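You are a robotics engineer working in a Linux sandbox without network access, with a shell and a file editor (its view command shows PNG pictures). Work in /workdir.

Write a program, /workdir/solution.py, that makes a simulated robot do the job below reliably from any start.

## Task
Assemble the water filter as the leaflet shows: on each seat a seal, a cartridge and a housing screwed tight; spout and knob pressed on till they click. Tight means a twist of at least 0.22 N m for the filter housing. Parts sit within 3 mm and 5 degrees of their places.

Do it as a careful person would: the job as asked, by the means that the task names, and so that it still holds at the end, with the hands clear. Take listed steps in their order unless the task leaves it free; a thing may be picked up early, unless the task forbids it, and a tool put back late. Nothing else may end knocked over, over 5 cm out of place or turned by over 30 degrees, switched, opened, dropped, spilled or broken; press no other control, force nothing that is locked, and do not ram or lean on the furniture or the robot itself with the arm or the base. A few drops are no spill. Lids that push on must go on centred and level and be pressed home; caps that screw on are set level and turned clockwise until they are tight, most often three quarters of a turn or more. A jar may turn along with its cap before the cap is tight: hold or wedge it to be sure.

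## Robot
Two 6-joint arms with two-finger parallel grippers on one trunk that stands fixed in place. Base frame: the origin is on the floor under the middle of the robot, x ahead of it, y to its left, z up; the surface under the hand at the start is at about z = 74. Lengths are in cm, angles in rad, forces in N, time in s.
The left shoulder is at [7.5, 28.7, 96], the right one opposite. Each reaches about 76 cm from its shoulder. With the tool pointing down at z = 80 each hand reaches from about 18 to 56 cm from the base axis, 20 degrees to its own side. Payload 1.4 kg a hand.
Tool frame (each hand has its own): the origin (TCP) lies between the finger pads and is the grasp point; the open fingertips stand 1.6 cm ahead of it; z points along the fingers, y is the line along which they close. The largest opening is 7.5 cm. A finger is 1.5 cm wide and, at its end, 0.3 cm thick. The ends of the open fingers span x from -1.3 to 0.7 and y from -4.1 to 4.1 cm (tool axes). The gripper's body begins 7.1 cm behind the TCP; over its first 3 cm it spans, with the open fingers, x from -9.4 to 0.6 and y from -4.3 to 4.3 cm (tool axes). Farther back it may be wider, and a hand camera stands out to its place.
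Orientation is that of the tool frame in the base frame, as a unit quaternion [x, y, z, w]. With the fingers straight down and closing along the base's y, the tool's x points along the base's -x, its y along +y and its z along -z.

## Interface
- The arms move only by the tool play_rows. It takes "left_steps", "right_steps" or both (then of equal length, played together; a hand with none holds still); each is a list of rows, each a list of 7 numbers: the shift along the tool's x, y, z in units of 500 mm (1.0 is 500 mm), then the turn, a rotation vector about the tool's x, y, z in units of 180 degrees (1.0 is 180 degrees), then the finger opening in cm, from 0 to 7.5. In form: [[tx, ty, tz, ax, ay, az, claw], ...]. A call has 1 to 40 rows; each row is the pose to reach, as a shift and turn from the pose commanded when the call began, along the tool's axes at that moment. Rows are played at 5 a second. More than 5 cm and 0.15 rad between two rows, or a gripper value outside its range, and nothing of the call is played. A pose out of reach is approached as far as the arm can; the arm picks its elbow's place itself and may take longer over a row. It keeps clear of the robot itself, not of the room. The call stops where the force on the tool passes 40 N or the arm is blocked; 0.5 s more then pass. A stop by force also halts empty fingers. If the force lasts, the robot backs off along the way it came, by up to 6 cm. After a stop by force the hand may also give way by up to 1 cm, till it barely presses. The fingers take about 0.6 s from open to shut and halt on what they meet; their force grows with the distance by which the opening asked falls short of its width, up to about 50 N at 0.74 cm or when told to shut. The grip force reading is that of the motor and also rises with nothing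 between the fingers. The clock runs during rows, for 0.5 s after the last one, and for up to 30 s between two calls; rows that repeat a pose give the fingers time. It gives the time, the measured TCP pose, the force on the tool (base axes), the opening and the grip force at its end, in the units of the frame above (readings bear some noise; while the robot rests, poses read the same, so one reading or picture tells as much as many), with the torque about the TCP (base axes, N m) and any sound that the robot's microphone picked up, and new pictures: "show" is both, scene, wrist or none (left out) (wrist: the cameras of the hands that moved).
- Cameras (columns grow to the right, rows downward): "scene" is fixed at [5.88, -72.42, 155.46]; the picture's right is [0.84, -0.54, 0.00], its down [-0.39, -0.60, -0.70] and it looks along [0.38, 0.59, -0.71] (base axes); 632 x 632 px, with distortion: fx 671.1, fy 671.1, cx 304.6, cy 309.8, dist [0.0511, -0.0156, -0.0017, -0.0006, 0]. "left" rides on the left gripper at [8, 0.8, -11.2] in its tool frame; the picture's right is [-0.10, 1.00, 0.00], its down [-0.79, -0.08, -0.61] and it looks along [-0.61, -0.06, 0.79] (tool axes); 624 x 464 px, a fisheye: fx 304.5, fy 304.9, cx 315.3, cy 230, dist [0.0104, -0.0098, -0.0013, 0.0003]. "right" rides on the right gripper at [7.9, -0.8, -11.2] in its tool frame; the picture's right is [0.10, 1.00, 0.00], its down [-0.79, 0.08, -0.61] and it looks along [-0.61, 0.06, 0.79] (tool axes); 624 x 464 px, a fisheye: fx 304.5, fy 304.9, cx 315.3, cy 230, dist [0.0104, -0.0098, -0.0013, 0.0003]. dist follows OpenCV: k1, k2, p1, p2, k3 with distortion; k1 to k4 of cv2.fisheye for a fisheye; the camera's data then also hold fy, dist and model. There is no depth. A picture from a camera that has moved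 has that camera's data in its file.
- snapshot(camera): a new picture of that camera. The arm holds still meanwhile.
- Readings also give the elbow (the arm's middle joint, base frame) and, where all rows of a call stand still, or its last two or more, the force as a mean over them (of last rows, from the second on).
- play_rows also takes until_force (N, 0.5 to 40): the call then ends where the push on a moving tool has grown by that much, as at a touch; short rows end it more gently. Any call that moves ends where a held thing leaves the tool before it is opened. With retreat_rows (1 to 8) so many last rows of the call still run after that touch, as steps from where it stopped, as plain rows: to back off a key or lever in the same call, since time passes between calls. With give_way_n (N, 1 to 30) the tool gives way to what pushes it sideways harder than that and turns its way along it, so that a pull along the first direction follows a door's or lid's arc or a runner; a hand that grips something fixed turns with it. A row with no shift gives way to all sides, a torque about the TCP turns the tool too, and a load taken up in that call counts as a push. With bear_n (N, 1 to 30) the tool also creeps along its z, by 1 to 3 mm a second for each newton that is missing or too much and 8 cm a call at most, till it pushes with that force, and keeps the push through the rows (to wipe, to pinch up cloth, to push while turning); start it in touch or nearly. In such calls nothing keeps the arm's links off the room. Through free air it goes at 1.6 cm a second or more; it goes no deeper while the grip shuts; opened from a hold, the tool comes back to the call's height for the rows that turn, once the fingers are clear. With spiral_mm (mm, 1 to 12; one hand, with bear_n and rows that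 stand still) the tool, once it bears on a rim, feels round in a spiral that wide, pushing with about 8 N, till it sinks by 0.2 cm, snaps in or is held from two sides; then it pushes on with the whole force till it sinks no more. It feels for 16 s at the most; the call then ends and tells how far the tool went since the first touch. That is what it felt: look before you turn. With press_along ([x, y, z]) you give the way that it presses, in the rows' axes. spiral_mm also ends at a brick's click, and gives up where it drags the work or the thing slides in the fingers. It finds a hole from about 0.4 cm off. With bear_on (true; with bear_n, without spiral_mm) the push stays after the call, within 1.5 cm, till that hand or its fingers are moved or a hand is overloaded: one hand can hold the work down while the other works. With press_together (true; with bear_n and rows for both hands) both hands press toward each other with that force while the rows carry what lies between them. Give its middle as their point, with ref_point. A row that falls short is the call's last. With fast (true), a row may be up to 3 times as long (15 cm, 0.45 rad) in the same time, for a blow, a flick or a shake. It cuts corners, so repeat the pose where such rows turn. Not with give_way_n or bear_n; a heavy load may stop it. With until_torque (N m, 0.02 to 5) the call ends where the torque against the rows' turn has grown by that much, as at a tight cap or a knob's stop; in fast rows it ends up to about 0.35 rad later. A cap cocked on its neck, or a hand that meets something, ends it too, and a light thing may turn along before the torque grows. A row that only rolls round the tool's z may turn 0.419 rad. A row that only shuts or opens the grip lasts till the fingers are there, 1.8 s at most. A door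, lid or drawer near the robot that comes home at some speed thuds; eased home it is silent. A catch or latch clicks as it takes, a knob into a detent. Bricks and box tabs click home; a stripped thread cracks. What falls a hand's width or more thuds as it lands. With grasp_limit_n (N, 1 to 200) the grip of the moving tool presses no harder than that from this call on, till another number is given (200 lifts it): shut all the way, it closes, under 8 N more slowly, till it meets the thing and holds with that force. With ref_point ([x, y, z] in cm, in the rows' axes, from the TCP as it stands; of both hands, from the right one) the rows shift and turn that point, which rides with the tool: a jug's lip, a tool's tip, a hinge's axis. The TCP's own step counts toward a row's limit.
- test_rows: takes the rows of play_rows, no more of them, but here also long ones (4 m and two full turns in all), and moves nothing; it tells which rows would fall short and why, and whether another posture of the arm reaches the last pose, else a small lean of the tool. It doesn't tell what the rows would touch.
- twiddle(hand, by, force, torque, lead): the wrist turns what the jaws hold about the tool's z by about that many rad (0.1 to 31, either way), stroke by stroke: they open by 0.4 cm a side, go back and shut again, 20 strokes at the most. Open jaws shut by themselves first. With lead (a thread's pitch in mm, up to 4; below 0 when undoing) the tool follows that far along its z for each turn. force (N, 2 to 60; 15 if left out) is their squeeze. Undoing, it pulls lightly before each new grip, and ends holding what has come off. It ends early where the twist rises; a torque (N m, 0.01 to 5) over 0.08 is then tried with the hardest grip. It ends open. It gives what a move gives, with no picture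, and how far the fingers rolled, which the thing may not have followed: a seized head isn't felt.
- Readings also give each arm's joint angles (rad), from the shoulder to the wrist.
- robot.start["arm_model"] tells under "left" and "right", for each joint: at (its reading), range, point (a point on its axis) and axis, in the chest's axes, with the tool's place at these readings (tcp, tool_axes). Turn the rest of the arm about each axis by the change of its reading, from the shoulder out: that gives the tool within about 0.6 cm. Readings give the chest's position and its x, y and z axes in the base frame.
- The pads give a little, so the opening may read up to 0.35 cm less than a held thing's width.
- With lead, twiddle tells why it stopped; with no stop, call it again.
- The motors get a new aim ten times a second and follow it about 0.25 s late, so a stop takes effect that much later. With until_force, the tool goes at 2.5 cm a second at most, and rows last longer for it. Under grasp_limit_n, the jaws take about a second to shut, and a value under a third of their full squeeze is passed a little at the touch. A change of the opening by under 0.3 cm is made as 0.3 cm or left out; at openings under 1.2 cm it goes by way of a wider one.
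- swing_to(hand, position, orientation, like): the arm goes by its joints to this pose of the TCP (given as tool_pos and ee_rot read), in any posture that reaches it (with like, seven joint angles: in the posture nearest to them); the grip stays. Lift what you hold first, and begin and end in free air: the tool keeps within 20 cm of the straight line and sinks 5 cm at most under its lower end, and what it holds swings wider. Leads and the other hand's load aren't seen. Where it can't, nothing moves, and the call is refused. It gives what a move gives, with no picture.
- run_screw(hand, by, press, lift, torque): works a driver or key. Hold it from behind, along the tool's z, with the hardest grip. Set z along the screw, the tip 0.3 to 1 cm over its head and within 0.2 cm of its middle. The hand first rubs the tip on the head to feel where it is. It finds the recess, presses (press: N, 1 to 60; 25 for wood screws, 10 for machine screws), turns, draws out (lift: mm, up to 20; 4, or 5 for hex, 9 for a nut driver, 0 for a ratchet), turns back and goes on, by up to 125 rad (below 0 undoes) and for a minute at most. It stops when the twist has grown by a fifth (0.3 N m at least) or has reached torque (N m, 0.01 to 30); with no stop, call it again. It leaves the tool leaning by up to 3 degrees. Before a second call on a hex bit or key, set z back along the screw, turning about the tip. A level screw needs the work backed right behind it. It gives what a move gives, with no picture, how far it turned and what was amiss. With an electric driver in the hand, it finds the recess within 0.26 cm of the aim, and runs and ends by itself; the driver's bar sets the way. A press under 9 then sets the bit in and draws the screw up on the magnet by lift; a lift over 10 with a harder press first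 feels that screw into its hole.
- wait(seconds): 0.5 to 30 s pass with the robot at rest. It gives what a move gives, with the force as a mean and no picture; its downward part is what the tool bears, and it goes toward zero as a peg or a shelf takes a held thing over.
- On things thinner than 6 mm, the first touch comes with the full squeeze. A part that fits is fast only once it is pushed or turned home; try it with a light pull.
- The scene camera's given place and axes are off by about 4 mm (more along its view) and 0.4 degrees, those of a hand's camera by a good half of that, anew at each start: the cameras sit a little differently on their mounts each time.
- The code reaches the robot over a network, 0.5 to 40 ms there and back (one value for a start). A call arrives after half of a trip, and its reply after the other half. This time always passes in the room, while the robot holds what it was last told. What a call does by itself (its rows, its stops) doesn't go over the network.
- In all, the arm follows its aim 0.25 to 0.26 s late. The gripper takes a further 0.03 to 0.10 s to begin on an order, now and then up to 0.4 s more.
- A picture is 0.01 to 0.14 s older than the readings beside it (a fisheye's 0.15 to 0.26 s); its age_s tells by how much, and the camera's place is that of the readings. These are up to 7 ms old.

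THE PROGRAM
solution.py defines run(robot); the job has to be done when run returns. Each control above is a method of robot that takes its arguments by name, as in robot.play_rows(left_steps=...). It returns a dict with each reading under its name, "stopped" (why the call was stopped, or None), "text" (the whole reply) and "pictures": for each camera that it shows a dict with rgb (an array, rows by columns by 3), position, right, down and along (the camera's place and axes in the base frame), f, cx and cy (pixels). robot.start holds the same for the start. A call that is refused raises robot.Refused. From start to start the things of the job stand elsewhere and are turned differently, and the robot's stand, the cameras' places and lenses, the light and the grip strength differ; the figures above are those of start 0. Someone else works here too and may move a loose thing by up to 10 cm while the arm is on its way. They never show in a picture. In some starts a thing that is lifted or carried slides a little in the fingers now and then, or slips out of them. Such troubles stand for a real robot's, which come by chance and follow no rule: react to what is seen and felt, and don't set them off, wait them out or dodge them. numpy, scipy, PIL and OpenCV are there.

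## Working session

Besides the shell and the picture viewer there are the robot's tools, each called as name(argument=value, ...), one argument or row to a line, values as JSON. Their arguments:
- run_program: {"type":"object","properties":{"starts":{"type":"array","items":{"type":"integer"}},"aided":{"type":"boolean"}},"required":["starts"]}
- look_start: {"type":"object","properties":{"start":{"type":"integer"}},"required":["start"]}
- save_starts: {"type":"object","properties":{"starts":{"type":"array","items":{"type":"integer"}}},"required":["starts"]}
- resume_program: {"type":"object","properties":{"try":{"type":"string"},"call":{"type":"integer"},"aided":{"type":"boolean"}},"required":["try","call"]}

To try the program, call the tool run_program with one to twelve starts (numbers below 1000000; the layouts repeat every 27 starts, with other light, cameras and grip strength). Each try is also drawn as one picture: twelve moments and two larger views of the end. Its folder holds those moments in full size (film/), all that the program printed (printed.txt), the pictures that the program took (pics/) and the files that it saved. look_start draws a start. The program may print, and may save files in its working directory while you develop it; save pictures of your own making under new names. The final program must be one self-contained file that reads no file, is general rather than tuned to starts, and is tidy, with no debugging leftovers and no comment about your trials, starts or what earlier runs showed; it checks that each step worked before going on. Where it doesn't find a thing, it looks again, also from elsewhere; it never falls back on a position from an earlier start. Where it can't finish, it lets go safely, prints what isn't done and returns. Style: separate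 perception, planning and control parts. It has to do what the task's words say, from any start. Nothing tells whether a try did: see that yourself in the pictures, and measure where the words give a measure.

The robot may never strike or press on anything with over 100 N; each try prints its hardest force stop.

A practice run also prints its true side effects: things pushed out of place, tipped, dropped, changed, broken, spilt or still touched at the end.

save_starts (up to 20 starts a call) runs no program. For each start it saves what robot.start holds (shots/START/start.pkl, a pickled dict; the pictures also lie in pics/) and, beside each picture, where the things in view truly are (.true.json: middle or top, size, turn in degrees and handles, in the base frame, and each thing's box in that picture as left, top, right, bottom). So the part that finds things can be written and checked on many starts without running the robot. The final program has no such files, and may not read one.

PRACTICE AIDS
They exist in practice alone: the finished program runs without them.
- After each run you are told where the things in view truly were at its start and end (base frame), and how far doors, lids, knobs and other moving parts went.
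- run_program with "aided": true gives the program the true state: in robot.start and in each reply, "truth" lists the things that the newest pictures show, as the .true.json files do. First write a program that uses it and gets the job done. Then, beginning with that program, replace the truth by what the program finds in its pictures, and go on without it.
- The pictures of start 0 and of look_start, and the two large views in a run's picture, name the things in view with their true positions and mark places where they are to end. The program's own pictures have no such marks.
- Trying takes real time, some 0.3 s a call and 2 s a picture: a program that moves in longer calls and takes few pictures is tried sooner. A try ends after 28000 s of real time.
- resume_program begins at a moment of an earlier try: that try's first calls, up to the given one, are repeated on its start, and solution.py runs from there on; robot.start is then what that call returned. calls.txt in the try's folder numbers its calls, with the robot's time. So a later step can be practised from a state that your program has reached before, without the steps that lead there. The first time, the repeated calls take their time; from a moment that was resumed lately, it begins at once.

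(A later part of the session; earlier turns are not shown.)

```bash
cd /workdir; cat src/c1_parts.py src/c2_kinds.py
```

```text
# ======================================================================================
# Models of the parts. A part's frame has its origin in the face that is set down on the
# filter base, and z up. The base's frame has x toward the tap end.
# ======================================================================================

TABLE = 74.0
BASE_LEVEL, DECK, NECK_TOP, PEG_TOP = TABLE + 0.5, 3.1, 4.5, 6.1
NECK_RADIUS, PEG_RADIUS = 2.31, 0.59
SEATS = (-11.5, -2.7, 6.1)
KNOB_STEM, SPOUT_STUB = np.array([13.5, -3.03, 4.85]), np.array([13.5, 2.26, 5.6])
SEAL_INNER, SEAL_OUTER, SEAL_HEIGHT = 2.4, 2.85, 0.5
BEND, HOLDER_PEG = np.array([3.0, 0, 12.6]), np.array([-3.0, 0, 3])
SEEN, WOOD, FOREIGN, TIMBER, RED, ORANGE, BLUE, BLACK, PALE, GREY = 2 ** np.arange(10, dtype=np.uint16)

# For each sort of edge: a mix of red, green and blue that is higher inside, whether its sign is
# to be trusted, the least slope that counts and how far off (pixels) it may be found.
EDGES = {
    "deck": (0, 0, 1, True, 12, 1), "foot": (-0.4, 0, 1, True, 4, 1), "dot": (0, 0, -1, True, 8, 1),
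    "shade": (-0.3, -0.5, -0.2, True, 2, 1), "any": (0.3, 0.5, 0.2, False, 3, 1), "brass": (1, 1, -2, True, 12, 1),
    "red": (1, -1.8, 0, True, 8, 1), "blue": (-1, 0, 1, True, 7, 1), "orange": (1, 0, -2, True, 9, 1),
    "black": (-0.6, -0.4, 0, True, 5, 1), "white": (0, 0.3, 0.7, False, 4, 1), "clear": (-0.55, 0, 1, True, 2, 2),
    "collar": (-1, 0, 1, True, 5, 3.5), "chrome": (-0.5, 0.5, 0.5, False, 4, 1.3),
    "timber": (0.4, 0.6, 0, True, 4, 1), "finger": (-0.6, -0.3, -0.1, True, 5, 1),
}


@dataclass
class Outline:
    """Points on the outline of a thing, the outline's direction there and the way out of the thing."""
    points: np.ndarray
    tangents: np.ndarray
    outward: np.ndarray
    sorts: np.ndarray

    def __getitem__(self, keep):
        return Outline(self.points[keep], self.tangents[keep], self.outward[keep], self.sorts[keep])

    def moved(self, T):
        return Outline(apply(T, self.points), self.tangents @ T[:3, :3].T, self.outward @ T[:3, :3].T, self.sorts)

    @cached_property
    def table(self):
        return np.array([EDGES[sort] for sort in self.sorts], np.float32).reshape(-1, 6)

    def facing(self, eye):
        return self[dot(eye - self.points, self.outward) > 0]


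def edge(sort, points, tangents, outward):
    points, tangents, outward = np.broadcast_arrays(points, tangents, outward)
    return Outline(points, tangents, outward, np.full(len(points), sort))


def joined(outlines):
    return Outline(*[np.concatenate([getattr(o, name) for o in outlines])
                     for name in ("points", "tangents", "outward", "sorts")])


def segment(sort, a, b, count, outward):
    t = 0.1 + 0.8 * (np.arange(count)[:, None] + 0.5) / count
    return edge(sort, a + t * (b - a), unit(b - a), outward)


def spokes(count):
    return rz(np.arange(count) * 2 * np.pi / count) @ X


def circle(sort, centre, radius, count):
    out = spokes(count)
    return edge(sort, centre + radius * out, np.cross(Z, out), out)


def swept(sort, eye, spine, out, width, low, high, fillet, inner=False):
    """Outline of a rounded section, `width` deep, that is swept along a level curve."""
    tangents = np.cross(Z, out)
    normal = unit(np.cross(tangents, spine + (low + high) / 2 * Z - eye))
    normal *= np.where((dot(normal, out) > 0) != inner, 1, -1)[:, None]
    points = spine - (width - fillet if inner else fillet) * out + fillet * normal
    points[:, 2] += np.where(normal[:, 2] > 0, high - fillet, low + fillet)
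    return edge(sort, points, tangents, normal)


def rims(sort, eye, radius, low, high, fillet, count, wall=None):
    """Outline of the ends of a cylinder or, with a wall, of the hole in it."""
    out = spokes(count)
    return swept(sort, eye, radius * out, out, wall, low, high, fillet, wall is not None)


def flanks(sort, eye, centre, radius, low, high, count):
    """The two straight sides of an upright cylinder."""
    way = (eye - centre)[:2]
    spread = np.arccos(min(radius / norm(way), 1))
    out = rz(np.arctan2(way[1], way[0]) + np.repeat([spread, -spread], count)) @ X
    heights = np.tile(np.linspace(low, high, count), 2)[:, None]
    return edge(sort, centre * [1, 1, 0] + radius * out + heights * Z, Z, out)


def deck_border():
    """Points round the base's body, and the way out at each."""
    points, outs = [], []
    for quarter in range(4):
        a, b, count = (16.5, 5.5, 18) if quarter % 2 == 0 else (5.5, 16.5, 58)
        along = ((np.arange(count) + 0.5) / count * 2 - 1)[:, None] * (b - 1.87)
        corner = rz((np.arange(6) + 0.5) * np.pi / 12) @ X
        R = rz(quarter * np.pi / 2).T
        points += [(a * X + along * Y) @ R, (1.87 * corner + [a - 1.87, b - 1.87, 0]) @ R]
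        outs += [np.tile(X, (count, 1)) @ R, corner @ R]
    return np.vstack(points), np.vstack(outs)


DECK_BORDER = deck_border()


def base_body_outline(eye):
    border, out = DECK_BORDER
    near = dot(eye - border, out) > 0
    return joined([swept("deck", eye, border, out, 0, 0, DECK, 0.3)[~near],
                   edge("foot", border, np.cross(Z, out), out - Z)[near]]
                  + [circle("dot", np.array([x, -4.2, DECK]), 0.7, 14) for x in SEATS])


def deck_outline(eye):
    border, out = DECK_BORDER
    return edge("deck", border - 0.1 * out + (DECK - 0.1) * Z, np.cross(Z, out), out)


def base_outline(eye):
    pieces = [base_body_outline(eye), flanks("brass", eye, KNOB_STEM, 0.37, 4.0, 4.6, 4)]
    for x in SEATS:
        pieces += [circle("shade", x * X + DECK * Z, NECK_RADIUS, 30).facing(eye),
                   flanks("any", eye, x * X, PEG_RADIUS, NECK_TOP + 0.3, PEG_TOP - 0.4, 4)]
    return joined(pieces)


def seal_outline(eye):
    return joined([rims("red", eye, SEAL_OUTER, 0, SEAL_HEIGHT, 0.12, 48),
                   rims("red", eye, SEAL_OUTER, 0, SEAL_HEIGHT, 0.12, 40, SEAL_OUTER - SEAL_INNER)])


def cartridge_outline(colour, eye):
    return joined([rims(colour, eye, 1.9, 0.3 * (colour == "orange"), 7.5, 0.3, 40),
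                   flanks(colour, eye, 0 * X, 1.84, 0.8, 6.4, 14)])


def knob_outline(eye):
    return joined([rims("blue", eye, 1.37, 0, 1.9, 0.12, 40), flanks("blue", eye, 0 * X, 1.37, 0.3, 1.6, 6)])


def housing_outline(eye):
    out = spokes(40)
    near = dot(eye - 2.8 * out, out) > 0
    mouth = edge("blue", 2.81 * out, np.cross(Z, out), -Z)
    sort, radius = ("collar", 2.6) if eye[2] > 2.5 else ("blue", 2.81)
    shoulder = edge(sort, radius * out + 1.6 * Z, np.cross(Z, out), Z)
    dome = rims("clear", eye, 2.59, 1.6, 9.7, 0.55, 24)
    return joined([mouth[near | (eye[2] < 0)], shoulder[near], flanks("blue", eye, 0 * X, 2.83, 0.2, 1.4, 5),
                   flanks("clear", eye, 0 * X, 2.6, 2.8, 8.8, 10), dome[dome.points[:, 2] > 5]])


def spout_spine():
    """Points along the middle of the spout's tube, and its direction at each."""
    turn = ry(np.linspace(0, np.pi, 17))
    points = [np.linspace(4.4, 12, 14)[:, None] * Z, BEND - 3 * turn @ X, [[6, 0, 12], [6, 0, 11.5]]]
    return np.vstack(points), np.vstack([np.tile(Z, (14, 1)), turn @ Z, [-Z, -Z]])


SPOUT_SPINE = spout_spine()


def spout_outline(eye):
    spine, way = SPOUT_SPINE
    side = unit(np.cross(way, spine - eye))
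    flange = rims("chrome", eye, 1.27, 0, 0.5, 0.05, 24)
    return joined([edge("chrome", spine + 0.38 * s * side, way, s * side) for s in (1, -1)]
                  + [flanks("chrome", eye, 0 * X, 1.03, 1.0, 2.6, 6), flange[flange.points[:, 2] < 0.25]])


def board_outline(length, width, eye):
    corners = np.array([[1, 1], [-1, 1], [-1, -1], [1, -1], [1, 1]]) @ [X * length / 2, Y * width / 2] + Z
    return joined([segment("timber", a, b, int(norm(b - a) * 1.3), np.cross(unit(b - a), Z))
                   for a, b in itertools.pairwise(corners)])


def holder_outline(eye):
    return joined([board_outline(12, 7, eye), flanks("shade", eye, HOLDER_PEG, 0.5, 1.2, 2.2, 12)])


def finger_outline(hand, eye):
    """The wide open fingers and their rack, in the tool's frame; `hand` is 1 for left, -1 for right."""
    rim = np.array([[-4.1, 3.94, -2.24], [-0.75, 3.79, 1.66], [0.51, 3.81, 1.71], [0.53, 4.08, 1.76],
                    [0.52, 4.58, -0.99], [0.51, 6.04, -4.45], [0.96, 5.92, -5.58]])
    rack = np.array([[0.65, 0.6, -6.34], [0.64, 3, -6.33], [0.6, 0.24, -6.5], [0.01, 0.25, -7.11]]) * [1, hand, 1]
    pieces = [segment("finger", *rack[:2], 10, Z), segment("finger", *rack[2:], 4, -hand * Y)]
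    for mirror in ([1, 1, 1], [1, -1, 1]):
        pieces += [segment("finger", a * mirror, b * mirror, count, out * mirror)
                   for a, b, count, out in zip(rim, rim[1:], (16, 4, 3, 10, 12, 5), (-Y, -Y, Z, Y, Y, Y))]
    return joined(pieces)


@dataclass
class Solid:
    """An upright box with rounded upright edges, or only its wall. A cylinder is one, too."""
    frame: np.ndarray
    half: np.ndarray
    corner: float = 0.0
    wall: float = 0.0

    def moved(self, T):
        return Solid(T @ self.frame, self.half, self.corner, self.wall)

    def grown(self, margin):
        return Solid(self.frame, self.half + margin, self.corner + margin, self.wall and self.wall + 2 * margin)

    def distance(self, points):
        p = abs((points - self.frame[:3, 3]) @ self.frame[:3, :3]) - self.half
        x, y, z = p[..., 0] + self.corner, p[..., 1] + self.corner, p[..., 2]
        side = np.hypot(np.maximum(x, 0), np.maximum(y, 0)) + np.minimum(np.maximum(x, y), 0) - self.corner
        if self.wall:
            side = abs(side + self.wall / 2) - self.wall / 2
        return np.hypot(np.maximum(side, 0), np.maximum(z, 0)) + np.minimum(np.maximum(side, z), 0)

    def surface(self, margin):
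        """Points round the solid, a margin outside it."""
        out = spokes(12) @ rz(np.pi / 12)
        ring = np.sign(out) * (self.half - self.corner) + (self.corner + margin) * out
        ring = np.vstack([ring + t * (np.roll(ring, 1, 0) - ring) for t in (0, 1 / 3, 2 / 3)])
        heights = np.linspace(-1, 1, 2 + int(self.half[2] / 3)) * (self.half[2] + margin)
        return apply(self.frame, (ring + heights[:, None, None] * Z).reshape(-1, 3))


def box(x, y, z, corner=0.0):
    spans = np.array([x, y, z], float)
    return Solid(pose(p=spans.mean(1)), np.ptp(spans, axis=1) / 2, corner)


def cylinder(radius, low, high, centre=0 * X, wall=0.0):
    middle = [centre[0], centre[1], (low + high) / 2]
    return Solid(pose(p=middle), np.array([radius, radius, (high - low) / 2]), radius, wall)


def rod(radius, a, b):
    return cylinder(radius, 0, norm(b - a)).moved(pose(turn_onto(Z, unit(b - a)), a))


def balls(radius, points):
    points = np.asarray(points, float).reshape(-1, 3)
    return np.c_[points, np.full(len(points), radius)]


def column(radius, low, high):
    """Balls that fill a cylinder."""
    size = min(radius / 2, (high - low) / 2)
    heights = np.linspace(low + size, high - size, 1 + int((high - low) / size / 2))
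    return balls(size, (radius - size) * spokes(8) + heights[:, None, None] * Z)


@dataclass
class Grasps:
    """Ways to hold a part: the tool's pose in the part's frame, the openings and a price for each."""
    poses: np.ndarray
    width: np.ndarray
    opening: np.ndarray
    price: np.ndarray

    def __add__(self, other):
        return Grasps(*map(np.concatenate, zip(vars(self).values(), vars(other).values())))


def grasps(rows):
    return Grasps(*map(np.array, zip(*rows)))


def across(height, lean, depth, turn=0):
    """The tool's pose when it leans by an angle and its fingertips reach past a point on the axis."""
    return pose(rz(turn * DEG) @ ry(-lean * DEG) @ DOWN, height * Z) @ pose(p=(depth - 1.6) * Z)


def pinch(lean, below):
    """The tool's pose across a wall that runs along x, with the lower corner of the fingertips below z = 0."""
    corner = [0.3 * np.sign(lean), 0, -below]
    return pose(ry(-lean * DEG) @ DOWN, corner) @ pose(p=[-0.65 * np.sign(lean), 0, -1.6])


LEANS = (-135, -120, -105, -90, -75, -60, -45, -30, -15, 0, 10, 20, 30, 38, 45, 52, 60, 68, 75, 82, 90, 105, 120, 135)


@dataclass(eq=False)
class Kind:
    """All that is known of a sort of thing."""
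    name: str
    outline: object           # gives the outline as seen from an eye
    solids: list
    paints: list              # colours, each with the solids that show it
    rests: tuple = (pose(),)  # its poses at rest on a level surface at height 0
    balls: np.ndarray = None
    grasps: Grasps = None
    squeeze: float = 30.0
    round: bool = False       # a turn about its z changes nothing
    floors: tuple = (0,)      # heights above the table at which it may rest
    sure: float = 0.5         # the share of its outline that must be found
    turning: Grasps = None    # ways to turn or press it on its site

    @cached_property
    def centre(self):
        points = np.vstack([solid.surface(0) for solid in self.solids])
        return (points.min(0) + points.max(0)) / 2


def lying(radius):
    return pose(ry(np.pi / 2), radius * Z)


def cartridge(name, colour):
    body = [cylinder(1.9, 0, 7.5)]
    return Kind(name + " cartridge", partial(cartridge_outline, name), body, [(colour, body)],
                (pose(), lying(1.9)), column(1.9, 0, 7.5),
                grasps((across(height, lean, 1.2), 3.7, 5.8, 0.2 * (height < 6) + abs(lean) / 150)
                       for height in (6, 4.5) for lean in LEANS), round=True)


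def seal():
    ring = [cylinder(SEAL_OUTER, 0, SEAL_HEIGHT, wall=SEAL_OUTER - SEAL_INNER)]
    return Kind("seal", seal_outline, ring, [(RED, ring)], (pose(),), balls(0.3, 2.63 * spokes(16) + 0.25 * Z),
                grasps((shifted(pinch(lean, below), 2.68 * side * Y), 0.47, 1.3, abs(lean - 10) / 100 + 1.5 * (below < 0))
                       for lean in (-10, 10, 20, 30, 38, 45, 52, 58) for side in (1, -1) for below in (0.35, -0.08)),
                squeeze=12, round=True, floors=(1.6, 0, 4.2))


def housing():
    collar, body = cylinder(2.85, 0, 1.6), cylinder(2.7, 1.6, 9.9)
    return Kind("housing", housing_outline, [collar, body], [(BLUE, [collar]), (GREY, [body])],
                (lying(2.8), pose()), column(2.85, 0, 10),
                grasps((across(height, lean, 1.3), 5.54, opening, abs(height - 7) / 15 + (opening < 7) / 2)
                       for height in (7.8, 6.3, 4.5) for lean in LEANS for opening in (7.4, 6.4)), round=True,
                turning=grasps((across(height, lean, 1.3), 5.54, opening, 7.4 - opening + (height < 7.5) / 4)
                               for height in (7.6, 6.8) for lean in (0, 10, 20, 30, 38, 45, 52, 60)
                               for opening in (7.4, 6.8)))


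def knob():
    body = [cylinder(1.38, 0, 1.9)]
    return Kind("knob", knob_outline, body, [(BLUE, body)], (pose(), lying(1.38)), column(1.38, 0, 1.9),
                grasps((across(1.25, lean, 0.45), 2.68, 4.6, abs(lean - 10) / 100) for lean in LEANS), round=True,
                turning=grasps((across(1.25, lean, 0.45), 2.68, 4.6, lean / 40) for lean in (0, 10, 20, 30, 38, 45, 52)))


def spout():
    spine, way = SPOUT_SPINE
    tube = [rod(0.45, a, b) for a, b in itertools.pairwise(spine[[0, 14, 18, 22, 26, 30, 32]])]
    socket = [cylinder(1.45, 0, 0.5), cylinder(1.25, 0, 3.2), cylinder(0.8, 3.2, 4.4)]
    places = [pose(np.c_[along * way[i], np.cross(face * Y, along * way[i]), face * Y], spine[i])
              for i in (2, 4, 9, 16, 19, 22, 25, 28, 31) for along in (1, -1) for face in (1, -1)]
    return Kind("spout", spout_outline, socket + tube, [(GREY, socket[:2]), (GREY, tube)],
                tuple(pose(ry(93.5 * DEG) @ rz(side * np.pi / 2), 1.4 * Z) for side in (1, -1)),
                np.vstack([balls(1.3, np.array([[1.2], [2.6]]) * Z), balls(0.55, spine[::2])]),
                grasps((place @ pinch(lean, below), 0.78, 2.4, (below < 0.5) / 2 + (norm(place[:3, 3] - 6 * Z) / 8) ** 2)
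                       for place in places for lean in (-28, -22, -15, 0, 15, 28, 38, 45, 52) for below in (0.8, 0.35)),
                squeeze=200, floors=(0, 1), sure=0.3,
                turning=grasps((across(height, lean, 1.0), 0.78, 3.0, (lean - 62) / 30 + (height > 6) / 3)
                               for height in (5.3, 6.3) for lean in (63, 68, 75)))


def filter_base():
    body = box((-16.5, 16.5), (-5.5, 5.5), (-0.5, DECK), 1.87)
    fittings = [rod(0.8, np.array([-18.5, 0, 1.5]), 1.5 * Z - 16 * X), cylinder(0.4, DECK, KNOB_STEM[2], KNOB_STEM),
                cylinder(0.5, DECK, SPOUT_STUB[2], SPOUT_STUB)]
    seats = [cylinder(radius, DECK, top, x * X) for x in SEATS
             for radius, top in ((NECK_RADIUS, NECK_TOP), (PEG_RADIUS, PEG_TOP))]
    return Kind("filter base", base_outline, [body] + fittings + seats, [(PALE, [body])], (pose(p=0.5 * Z),))


def board(name, outline, length, fittings):
    plate = box((-length / 2, length / 2), (-3.5, 3.5), (0, 1))
    return Kind(name, outline, [plate] + fittings, [(TIMBER, [plate])], sure=0.55)


SEAL, HOUSING, KNOB, SPOUT, BASE = seal(), housing(), knob(), spout(), filter_base()
CARTRIDGES = (cartridge("white", PALE), cartridge("black", BLACK), cartridge("orange", ORANGE))
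SEAL_REST = board("seal rest", partial(board_outline, 25, 7), 25,
                  [box((-12.5, 12.5), sorted((0.95 * side, 1.48 * side)), (0, 1.6)) for side in (1, -1)])
HOLDER = board("spout holder", holder_outline, 12, [cylinder(0.55, 0, HOLDER_PEG[2], HOLDER_PEG)])
INVENTORY = {HOUSING: 3, **dict.fromkeys(CARTRIDGES, 1), KNOB: 1, SEAL: 3, SPOUT: 1, SEAL_REST: 1, HOLDER: 1}
SITES = ([(f"seal on seat {n + 1}", SEAL, x * X, NECK_TOP, DECK) for n, x in enumerate(SEATS)]
         + [(kind.name, kind, x * X, PEG_TOP, 4.6) for kind, x in zip(CARTRIDGES, SEATS)]
         + [(f"housing on seat {n + 1}", HOUSING, x * X, 12.1, 4.3) for n, x in enumerate(SEATS)]
         + [("knob", KNOB, KNOB_STEM, KNOB_STEM[2], 3.85), ("spout", SPOUT, SPOUT_STUB, SPOUT_STUB[2], 3.85)])
FURNITURE = [box((-100, 200), (-200, 200), (0, TABLE)), box((-50, 16.5), (-45, 45), (0, 88.5)), cylinder(8, 88, 170),
             cylinder(6, 88, 100, [6, 29]), cylinder(6, 88, 100, [6, -29])]

LOOSE, LOST, HELD, FITTED = "loose", "lost", "held", "fitted"


@dataclass(eq=False)
class Thing:
    kind: Kind
    pose: np.ndarray          # if it is lost, where it was last
    state: str = LOOSE

    @property
    def centre(self):
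        return apply(self.pose, self.kind.centre)

    @property
    def solids(self):
        return [solid.moved(self.pose) for solid in self.kind.solids]


@dataclass(eq=False)
class Site:
    """A place on the filter base, with the heights of a part's underside as it goes on."""
    name: str
    kind: Kind
    spot: np.ndarray
    entry: float              # here it meets what it goes over
    rest: float               # this far it sinks without force
    thing: Thing = None

    def pose(self, base, height):
        return base @ pose(p=[self.spot[0], self.spot[1], height])


class World:
    """What is known of the table and of the things on it."""

    def __init__(self):
        self.base, self.things = None, []
        self.walls = list(FURNITURE)
        self.table = np.zeros((0, 3))     # points well inside the table's edges

    def all(self, *states, kind=None):
        return [thing for thing in self.things if thing.state in states and kind in (None, thing.kind)]

    def lacks(self, kind):
        return len(self.all(LOOSE, HELD, FITTED, kind=kind)) < INVENTORY[kind]

    def add(self, thing):
        """Enters a thing that has been found, in place of the nearest lost one of its kind."""
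        lost = self.all(LOST, kind=thing.kind)
        if lost:
            self.things.remove(min(lost, key=lambda other: norm(other.centre - thing.centre)))
        self.things.append(thing)

    def solids(self, *without):
        """The obstacles. A lost thing counts as one until it has been found elsewhere."""
        things = [thing for thing in self.all(LOOSE, LOST, FITTED) if thing not in without]
        return self.walls + [solid for thing in things for solid in thing.solids]

    def blockers(self, thing):
        """The solids that may hide a part of a thing."""
        return [solid.grown(0.25 * (thing is self.base)) for other in self.all(LOOSE, FITTED)
                if other is not thing and norm(other.centre - thing.centre) < 32
                and (other.kind is not SEAL or thing is self.base) for solid in other.solids]

    def place_base(self, base):
        if self.base is None:
            self.base = Thing(BASE, base, FITTED)
            self.things.append(self.base)
        move = base @ inv(self.base.pose)
        for thing in self.all(FITTED):
            thing.pose = move @ thing.pose


def clearance(points, radii, solids, limit=3.0):
    """How far each ball stays from the nearest solid, up to a limit."""
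    flat = points.reshape(-1, 3)
    radii = np.broadcast_to(radii, points.shape[:-1]).ravel()
    least = np.full(len(flat), float(limit))
    low, high = (flat.T - radii - limit).copy(), (flat.T + radii + limit).copy()
    lowest, highest = low.min(1, initial=np.inf), high.max(1, initial=-np.inf)
    for solid in solids:
        extent, middle = abs(solid.frame[:3, :3]) @ solid.half, solid.frame[:3, 3]
        if (lowest < middle + extent).all() and (highest > middle - extent).all():
            near = np.flatnonzero(((low < (middle + extent)[:, None]) & (high > (middle - extent)[:, None])).all(0))
            least[near] = np.minimum(least[near], solid.distance(flat[near]) - radii[near])
    return least.reshape(points.shape[:-1])


def arm_solids(model, q):
    """A generous hull of a whole arm."""
    frames = model.frames(q)
    joints = [frames[0][:3, 3] - 7 * Z, frames[1][:3, 3], frames[2][:3, 3], apply(frames[2], [6, 0, 6]),
              frames[3][:3, 3], apply(frames[-1], [-4.4, 0, -14])]
    hand = [box((-10, 1.5), (-6.5, 6.5), (-17, -5)), box((-5, 1), (-5.5, 5.5), (-5, 2)), box((0, 11), (-2, 2), (-14, -9))]
    return ([rod(5, a - 3 * unit(b - a), b + 3 * unit(b - a)) for a, b in itertools.pairwise(joints)]
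            + [solid.moved(frames[-1]) for solid in hand])
```

```bash
cd /workdir; cat src/d1_vision.py src/d3_follow.py src/h_control.py
```

```text
# ======================================================================================
# Perception: pictures, edges and the fitting of poses
# ======================================================================================

def box_corners(*spans):
    return np.array(list(itertools.product(*spans)), float)


def gripper_hulls(hand, opening):
    """Convex pieces, in the tool's frame, that cover the gripper as its camera sees it."""
    tip, kink = box_corners((-0.7, 0.65), (0, 0.35), (1.65,)), box_corners((-2.8, 0.7), (0, 0.9), (-1.1,))
    waist, root = box_corners((-5.4, 0.8), (0, 2.3), (-4.3,)), box_corners((-9, 1.2), (0, 2.45), (-5.6, -7.2))
    finger = [np.vstack([tip, kink]), np.vstack([kink, waist]), np.vstack([waist, root])]
    hulls = [(piece + opening / 2 * Y) * [1, side, 1] for piece in finger for side in (1, -1)]
    rack = box_corners((0, 0.9), (hand * (opening / 2 - 3.6), hand * (opening / 2 + 2)), (-6.2, -7.3))
    return hulls + [rack, box_corners((-9, 0.6), (-4.6, 4.6), (-7, -10)), box_corners((-8, -1), (-3.2, 3.2), (-9, -16))]


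class View:
    """A picture, the pose of the camera that took it and the part of it that the robot leaves free."""

    def __init__(self, picture, camera, gain=1.0, gripper=(), arms=()):
        self.rgb, self.camera, self.gain = picture["rgb"], camera, np.float32(gain)
        self.f, self.lens = picture["f"], np.array(picture["dist"], float)
        self.matrix = np.array([[picture["f"], 0, picture["cx"]], [0, picture["fy"], picture["cy"]], [0, 0, 1]])
        self.side = self.joints = self.tool = None      # of the arm that carries the camera
        self.fisheye = picture["model"] == "fisheye"
        self.free = np.zeros(self.rgb.shape[:2], np.uint8)
        cv2.circle(self.free, (int(picture["cx"]), int(picture["cy"])), int(1.04 * self.f), 255, -1)
        self.cover([between_corners(hull) for hull in gripper] + [solid.surface(0) for solid in arms])
        self.free = cv2.erode(self.free, np.ones((5, 5), np.uint8), borderValue=0)

    @property
    def eye(self):
        return self.camera[:3, 3]

    def pixels(self, points):
        """Where points that are given in the camera's frame show."""
        x, y, z, k = points[..., 0], points[..., 1], points[..., 2], self.lens
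        if self.fisheye:
            r = np.hypot(x, y) + 1e-9
            t = np.minimum(np.arctan2(r, z), 1.5)
            s = t * t
            scale = t * (1 + s * (k[0] + s * (k[1] + s * (k[2] + s * k[3])))) / r
            x, y = x * scale, y * scale
        else:
            x, y = x / z, y / z
            s = x * x + y * y
            scale = 1 + s * (k[0] + s * (k[1] + s * k[4]))
            x, y = (x * scale + 2 * k[2] * x * y + k[3] * (s + 2 * x * x),
                    y * scale + k[2] * (s + 2 * y * y) + 2 * k[3] * x * y)
        return np.stack([x, y], -1) * np.diag(self.matrix)[:2] + self.matrix[:2, 2]

    def project(self, points):
        return self.pixels((points - self.eye) @ self.camera[:3, :3])

    def silhouette(self, hulls):
        """The pixels that convex pieces cover."""
        mask = np.zeros(self.rgb.shape[:2], np.uint8)
        for hull in hulls:
            points = (hull - self.eye) @ self.camera[:3, :3]
            points = points[points[:, 2] > (0.1 if self.fisheye else 0.6) * norm(points)]
            if len(points) > 2:
                cv2.fillConvexPoly(mask, cv2.convexHull(np.round(self.pixels(points)).astype(np.int32)), 1)
        return mask > 0

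    def cover(self, hulls):
        self.free[self.silhouette(hulls)] = 0

    def colours(self):
        """The colour classes that each free pixel belongs to."""
        rgb = cv2.GaussianBlur(self.rgb, (0, 0), 0.8) * self.gain + 4
        warm, yellow, green = np.log(rgb[..., 0] / rgb[..., 1]), np.log(rgb[..., 1] / rgb[..., 2]), rgb[..., 1]
        black = green < 34
        wood = ~black & (abs(warm - 0.33) < 0.19) & (abs(yellow - 0.55) < 0.42) & (warm + yellow > 0.38)
        blue = ~black & (warm + yellow < -0.55)
        grey = ~blue & (warm + yellow < 0.38)
        red = ~black & (warm > 0.56) & (yellow < warm + 0.25)
        classes = {SEEN: True, WOOD: wood, FOREIGN: ~wood, TIMBER: wood & (green > 135) & (warm < 0.33), RED: red,
                   ORANGE: ~black & ~red & (warm > 0.48) & (yellow > 1.0), BLUE: blue, BLACK: black,
                   PALE: grey & (green > 85), GREY: grey}
        return sum(flag * np.uint16(mask) for flag, mask in classes.items()) * (self.free > 0)

    def sample(self, image, pixels):
        grid = pixels.reshape(-1, pixels.shape[-2], 2).astype(np.float32)
        values = cv2.remap(image, grid, None, cv2.INTER_LINEAR)
        return values.reshape(pixels.shape[:-1] + image.shape[2:])

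    def shows(self, points):
        ahead = (points - self.eye) @ self.camera[:3, 2] > 0
        return ahead & (self.sample(self.free, self.project(points)) > 250)

    def rank(self, outline, poses, reach):
        """How well a model's outline parts inside from outside at each of many poses (-1 to 1)."""
        soft = cv2.GaussianBlur(self.rgb, (0, 0), reach / 2.5)
        table = outline.table
        scores = []
        for batch in np.array_split(inv(self.camera) @ poses, 1 + len(poses) * len(table) // 50000):
            points, turn = apply(batch, outline.points), np.swapaxes(batch[:, :3, :3], 1, 2)
            normal = np.cross(outline.tangents @ turn, points)
            normal = unit(normal) * (np.sign(dot(normal, outline.outward @ turn)) * norm(points))[..., None]
            pixels = self.pixels(np.array([points + s * reach / self.f * normal for s in (-1, 1)]))
            inside, outside = self.sample(soft, pixels).astype(np.float32)
            step = np.clip(dot(inside - outside, table[:, :3] * self.gain) / (6 * table[:, 4]), -1, 1)
            step = np.where(table[:, 3] > 0, step, abs(step))
            scores.append((step * (self.sample(self.free, pixels).min(0) > 250)).mean(1))
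        return np.concatenate(scores)

    def find_edges(self, outline, width):
        """Seeks each point's edge up to `width` pixels across the outline.

        Gives which points are in view, which were found, and the normals of the planes through
        the eye in which they were found.
        """
        rays = outline.points - self.eye
        pixel = norm(rays)[:, None] / self.f
        normal = unit(np.cross(outline.tangents, rays))
        normal *= np.sign(dot(normal, outline.outward))[:, None]
        steps = np.arange(-width - 2, width + 2.01, 0.5)
        lines = outline.points[:, None] + (normal * pixel)[:, None] * steps[:, None]
        pixels = self.project(np.array([lines + k * (outline.tangents * pixel)[:, None] for k in (-1, 0, 1)]))
        table = outline.table
        signal = dot(self.sample(self.rgb, pixels).mean(0), table[:, None, :3] * self.gain)
        slope = -2 * gaussian_filter1d(signal, 1.5, axis=1, order=1, mode="nearest")
        free = self.sample(self.free, pixels[1]) > 250
        slope = np.where(table[:, 3:4] > 0, slope, abs(slope))
        rows = np.arange(len(rays))
        i = 4 + np.argmax((slope * free * np.exp(-0.35 * (steps / width) ** 2))[:, 4:-4], 1)
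        for _ in range(2):
            i = np.clip(i + (slope[rows, i + 1] > slope[rows, i]) - (slope[rows, i - 1] > slope[rows, i]),
                        2, len(steps) - 3)
        a, b, c = slope[rows, i - 1], slope[rows, i], slope[rows, i + 1]
        offset = steps[i] + 0.5 * np.clip(0.5 * (a - c) / np.minimum(a - 2 * b + c, -1e-6), -1, 1)
        planes = unit(np.cross(outline.tangents, rays + normal * pixel * offset[:, None]))
        return free[:, len(steps) // 2], free[rows, i] & (b > table[:, 4]) & (b >= a) & (b >= c), planes


def between_corners(corners):
    """Corners of a convex piece and points between them, since a fisheye bends straight lines."""
    a, b = np.triu_indices(len(corners), 1)
    return np.vstack([corners] + [corners[a] * t + corners[b] * (1 - t) for t in (0.25, 0.5, 0.75)])


@dataclass
class Fit:
    pose: np.ndarray
    support: float           # share of the outline in view that lies on an edge
    in_view: float           # share of the outline that is in view
    information: np.ndarray


def fit_pose(view, outline_of, guess, spread, widths, frame, blockers=(), start=None):
    """Draws a model's outline onto the edges in a view.

    The pose may turn about and shift along the axes of `frame` by some `spread` from the guess. Points
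    of the outline that lie behind one of the `blockers` are left out. The search sets out from `start`.
    """
    prior = np.diag(1 / np.asarray(spread, float) ** 2)
    local, eye = inv(frame) @ guess, apply(inv(frame), view.eye)
    T = guess if start is None else start
    step = inv(frame) @ T @ inv(local)
    x = np.r_[rotvec(step[:3, :3]), step[:3, 3]]
    for width in widths:
        model = outline_of(apply(inv(T), view.eye))
        outline = model.moved(T)
        visible, found, planes = view.find_edges(outline, width)
        visible &= ~hidden(outline.points, view.eye, blockers)
        found &= visible
        points, planes = model.points[found], planes[found] @ frame[:3, :3]
        scales = (view.f / norm(outline.points - view.eye) / outline.table[:, 5])[found]
        for _ in range(4):
            P = apply(pose(rot(x[:3]), x[3:]) @ local, points)
            miss = dot(planes, P - eye) * scales
            J = np.c_[np.cross(P - x[3:], planes), planes] * scales[:, None]
            weighted = J.T / (1 + (miss / max(width / 3, 0.7)) ** 2) ** 2 / max(width / 3, 1) ** 2
            information = weighted @ J + prior
            x = x - np.linalg.solve(information, weighted @ miss + prior @ x)
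        T = frame @ pose(rot(x[:3]), x[3:]) @ local
    return Fit(T, (abs(miss) < 1).sum() / max(visible.sum(), 8), visible.mean(), information)


def hidden(points, eye, solids):
    """Which points lie behind a solid."""
    if not len(solids):
        return np.zeros(len(points), bool)
    along = np.linspace(0.12, 1, 22)[:, None] ** 2 * 0.8
    return clearance(points[:, None] + along * (eye - points)[:, None], 0, solids, 0).min(1) < -0.08


def variations(guess, frame, spans, steps):
    """Poses on a grid of turns about, and shifts along, the axes of a frame."""
    axes = [np.linspace(-span, span, 2 * round(span / step) + 1) if span else [0] for span, step in zip(spans, steps)]
    x = np.stack(np.meshgrid(*axes), -1).reshape(-1, 6)
    return frame @ pose(rot(x[:, :3]), x[:, 3:]) @ inv(frame) @ guess


def best_of(view, outline_of, guess, poses, reach):
    scores = view.rank(outline_of(apply(inv(guess), view.eye)), poses, reach)
    return poses[np.argmax(scores)], scores.max()


def follow(world, view, thing):
    """The pose of a loose thing as a view shows it, or None if it isn't about where it was."""
    for search in (0, 1.5):
        fit = fit_resting(view, thing.kind, thing.pose, world.blockers(thing), search=search)
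        if fit.support > thing.kind.sure + 0.15 * (search == 0) and fit.in_view > 0.25:
            return fit.pose
    return None


def sight_base(world, view, known=None):
    """The filter base as a view shows it, or None. A sighting from nearly the same place may be given."""
    blockers = world.blockers(world.base)
    if known is not None:
        fit = fit_pose(view, base_outline, known, [0.004] * 3 + [0.2] * 3, (7, 4, 3, 2), pose(p=known[:3, 3]),
                       blockers + Thing(BASE, known).solids[1:])
        if fit.support > 0.7:
            return fit.pose
    fit = fit_base(view, world.base.pose, blockers, 0.012, 0.7, 16)
    if fit.support < 0.7:
        fit = find_base(view, world.base.pose[:3, 3], 13)
    if fit is None:
        return None
    distance, angle = gap(levelled(fit.pose), world.base.pose)
    if fit.in_view > 0.3 and (distance > 1.2 or angle > 2.5 * DEG):
        world.place_base(levelled(fit.pose))
    return fit.pose


def review(world, view):
    """Checks all that a view should show and seeks what is lacking; tells whether anything has changed."""
    before = world.base.pose
    if share_in_view(view, world.base, world.blockers(world.base)) > 0.45:
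        sight_base(world, view)
    changed = world.base.pose is not before
    for thing in world.all(LOOSE):
        if norm(thing.centre - view.eye) < 42 and share_in_view(view, thing, world.blockers(thing)) > 0.6:
            seen = follow(world, view, thing)
            if seen is None:
                thing.state, changed = LOST, True
            elif norm(apply(seen, thing.kind.centre) - thing.centre) > 1.2:
                thing.pose, changed = seen, True
    if any(world.lacks(kind) for kind in INVENTORY):
        changed |= complete(world, chart_of(world, [view]))
    return changed


def fit_held(world, view, thing, grip):
    """The pose of a held part in the tool's frame. Between the pads it may have slid and swung."""
    kind, pads = thing.kind, view.tool @ pose(p=1.0 * Z)
    guess = thing.pose = view.tool @ grip
    blockers = world.blockers(thing)
    roll = 0.15 if kind is SEAL else 0.02
    spread = (roll, 0.12, roll, 0.4, 0.25 if kind is SEAL else 0.08, 0.4)
    fit = fit_pose(view, kind.outline, guess, spread, (9, 6, 4, 3, 2), pads, blockers)
    if fit.support < kind.sure + 0.3:
        poses = variations(guess, pads, (0.26 * (kind is SEAL), 0.52, 0, 1.5, 0, 1.5), (0.087, 0.087, 1, 0.3, 1, 0.3))
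        slid = best_of(view, kind.outline, guess, poses, 4)[0]
        other = fit_pose(view, kind.outline, slid, spread, (6, 4, 3, 2), pads, blockers)
        fit = other if other.support > fit.support + 0.12 else fit
    return inv(view.tool) @ fit.pose if fit.support > kind.sure - 0.1 else grip


def fit_seated(world, view, site, base):
    """The pose, in the filter base's frame, of the part on a site; None if the view shows none there."""
    thing, frame = site.thing, site.pose(base, site.rest)
    guess = base @ inv(world.base.pose) @ thing.pose
    blockers = [solid.moved(base @ inv(world.base.pose)) for solid in world.blockers(thing)]
    if site.kind is SEAL:
        hanging = [pose(ry(tilt * DEG), [offset, 0, lift + 2.85 * np.sin(tilt * DEG)])
                   for tilt in (0, 6, 12, 18, 24) for offset in (0, 0.4, 0.8, 1.2, 1.6) for lift in (0, 0.35, 0.7, 1.1)]
        poses, spread = frame @ pose(ROUND)[:, None] @ np.array(hanging), [0.1] * 3 + [0.3] * 3
    else:
        swing = 0.6 * (site.kind is SPOUT)
        poses = variations(guess, frame, (0, 0, swing, 0, 0, 1.6), (1, 1, 0.04, 1, 1, 0.2))
        spread = (0.03, 0.03, 0.1, 0.08, 0.08, 0.3)
    start = best_of(view, site.kind.outline, guess, poses.reshape(-1, 4, 4), 3)[0]
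    fits = [fit_pose(view, site.kind.outline, T, spread, (6, 4, 3, 2), frame, blockers) for T in (guess, start)]
    fit = max(fits, key=lambda fit: fit.support)
    return inv(base) @ fit.pose if fit.support > site.kind.sure else None


# ======================================================================================
# Control: the motions of one arm
# ======================================================================================

class Arm:
    """Moves an arm by its joint angles. Poses are true ones, as far as the arm's model knows them."""

    SHAKE = 2.2 * DEAD_BAND * [1, 1, -1, 1, 1, 1]

    def __init__(self, robot, side):
        self.robot, self.side, self.reading = robot, side, robot.start
        self.model = ArmModel(robot.start, side)
        self.aim, self.opening = self.joints, WIDEST
        self.load, self.grip = None, None       # the thing in the hand, and its pose in the tool's frame

    @property
    def joints(self):
        return self.model.motor_state(self.reading)

    @property
    def tool(self):
        return self.model.tool(self.joints)

    @property
    def command(self):
        return self.model.tool(self.aim)

    @property
    def width(self):
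        return self.reading[self.side + "_opening"]

    @property
    def twist(self):
        """The torque about the upright with which the work resists a clockwise turn (N m)."""
        return self.reading[self.side + "_ft_torque"][2]

    def play(self, path, opening=None, may_stop=False, show="none", **options):
        """Plays a list of postures and tells why that ended early, if it may and did."""
        self.opening = self.opening if opening is None else float(opening)
        for first in range(0, len(path), 40):
            part = np.array(path[first:first + 40])
            moves = inv(self.model.nominal.tool(self.aim)) @ self.model.nominal.tool(part)
            rows = np.c_[moves[:, :3, 3] / 50, rotvec(moves[:, :3, :3]) / np.pi, np.full(len(part), self.opening)]
            try:
                self.reading = self.robot.play_rows(**{self.side + "_steps": rows.tolist()}, **options,
                                                    show=show if first + 40 >= len(path) else "none")
            except self.robot.Refused as refusal:
                raise Mishap(f"a move was refused: {refusal}") from None
            stop = self.reading["stopped"] or ("out of reach" if "out of reach" in self.reading["text"] else None)
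            self.aim = self.joints if stop else part[-1]
            if stop and not may_stop:
                raise Mishap(f"the {self.side} arm stopped: {stop}")
            if stop:
                return stop
        return None

    def line(self, tool, step=2.0, start=None):
        """The postures that lead straight to a pose."""
        start = self.command if start is None else start
        distance, angle = gap(start, tool)
        path, margin = self.model.solve(between(start, tool, int(max(distance / step, angle / 0.1)) + 1))
        if margin.min() < -0.02:
            raise Mishap(f"a pose is beyond the {self.side} arm's reach")
        return list(path)

    def shaken(self, path):
        """A path followed by a fading shake, which frees the joints from their friction."""
        end = path[-1] if path else self.aim
        return path + [end + self.SHAKE * (1 - i / 6) * (-1) ** i for i in range(6)] + [end, end]

    def settle(self, path, **options):
        """Comes to rest in free air, exactly at the end of a path."""
        self.play(self.shaken(path), **options)
        self.aim = self.joints

    def move(self, tool, step=2.0, **options):
        path = self.line(tool, step)
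        return self.play(path + path[-1:], **options)

    def fingers(self, opening, **options):
        self.play([self.aim] * 2, opening, **options)

    def press(self, force, point):
        """Builds up a force on a point and takes it back at once; tells whether something clicked."""
        q, model = self.joints, self.model
        lever = model.nominal.tool(q)[:3, 3] + point - model.tool(q)[:3, 3]
        push = model.nominal.jacobian(q, lever)[:3].T @ force / STIFFNESS
        ramp = paced(model, [self.aim, q + push], 1.8, 0.06)
        if len(ramp) > 19:
            ramp = paced(model, [self.aim, q + push], 3.5, 0.12)
        self.play(ramp + ramp[::-1] + [q], may_stop=True)
        return bool(self.reading.get("heard"))
```

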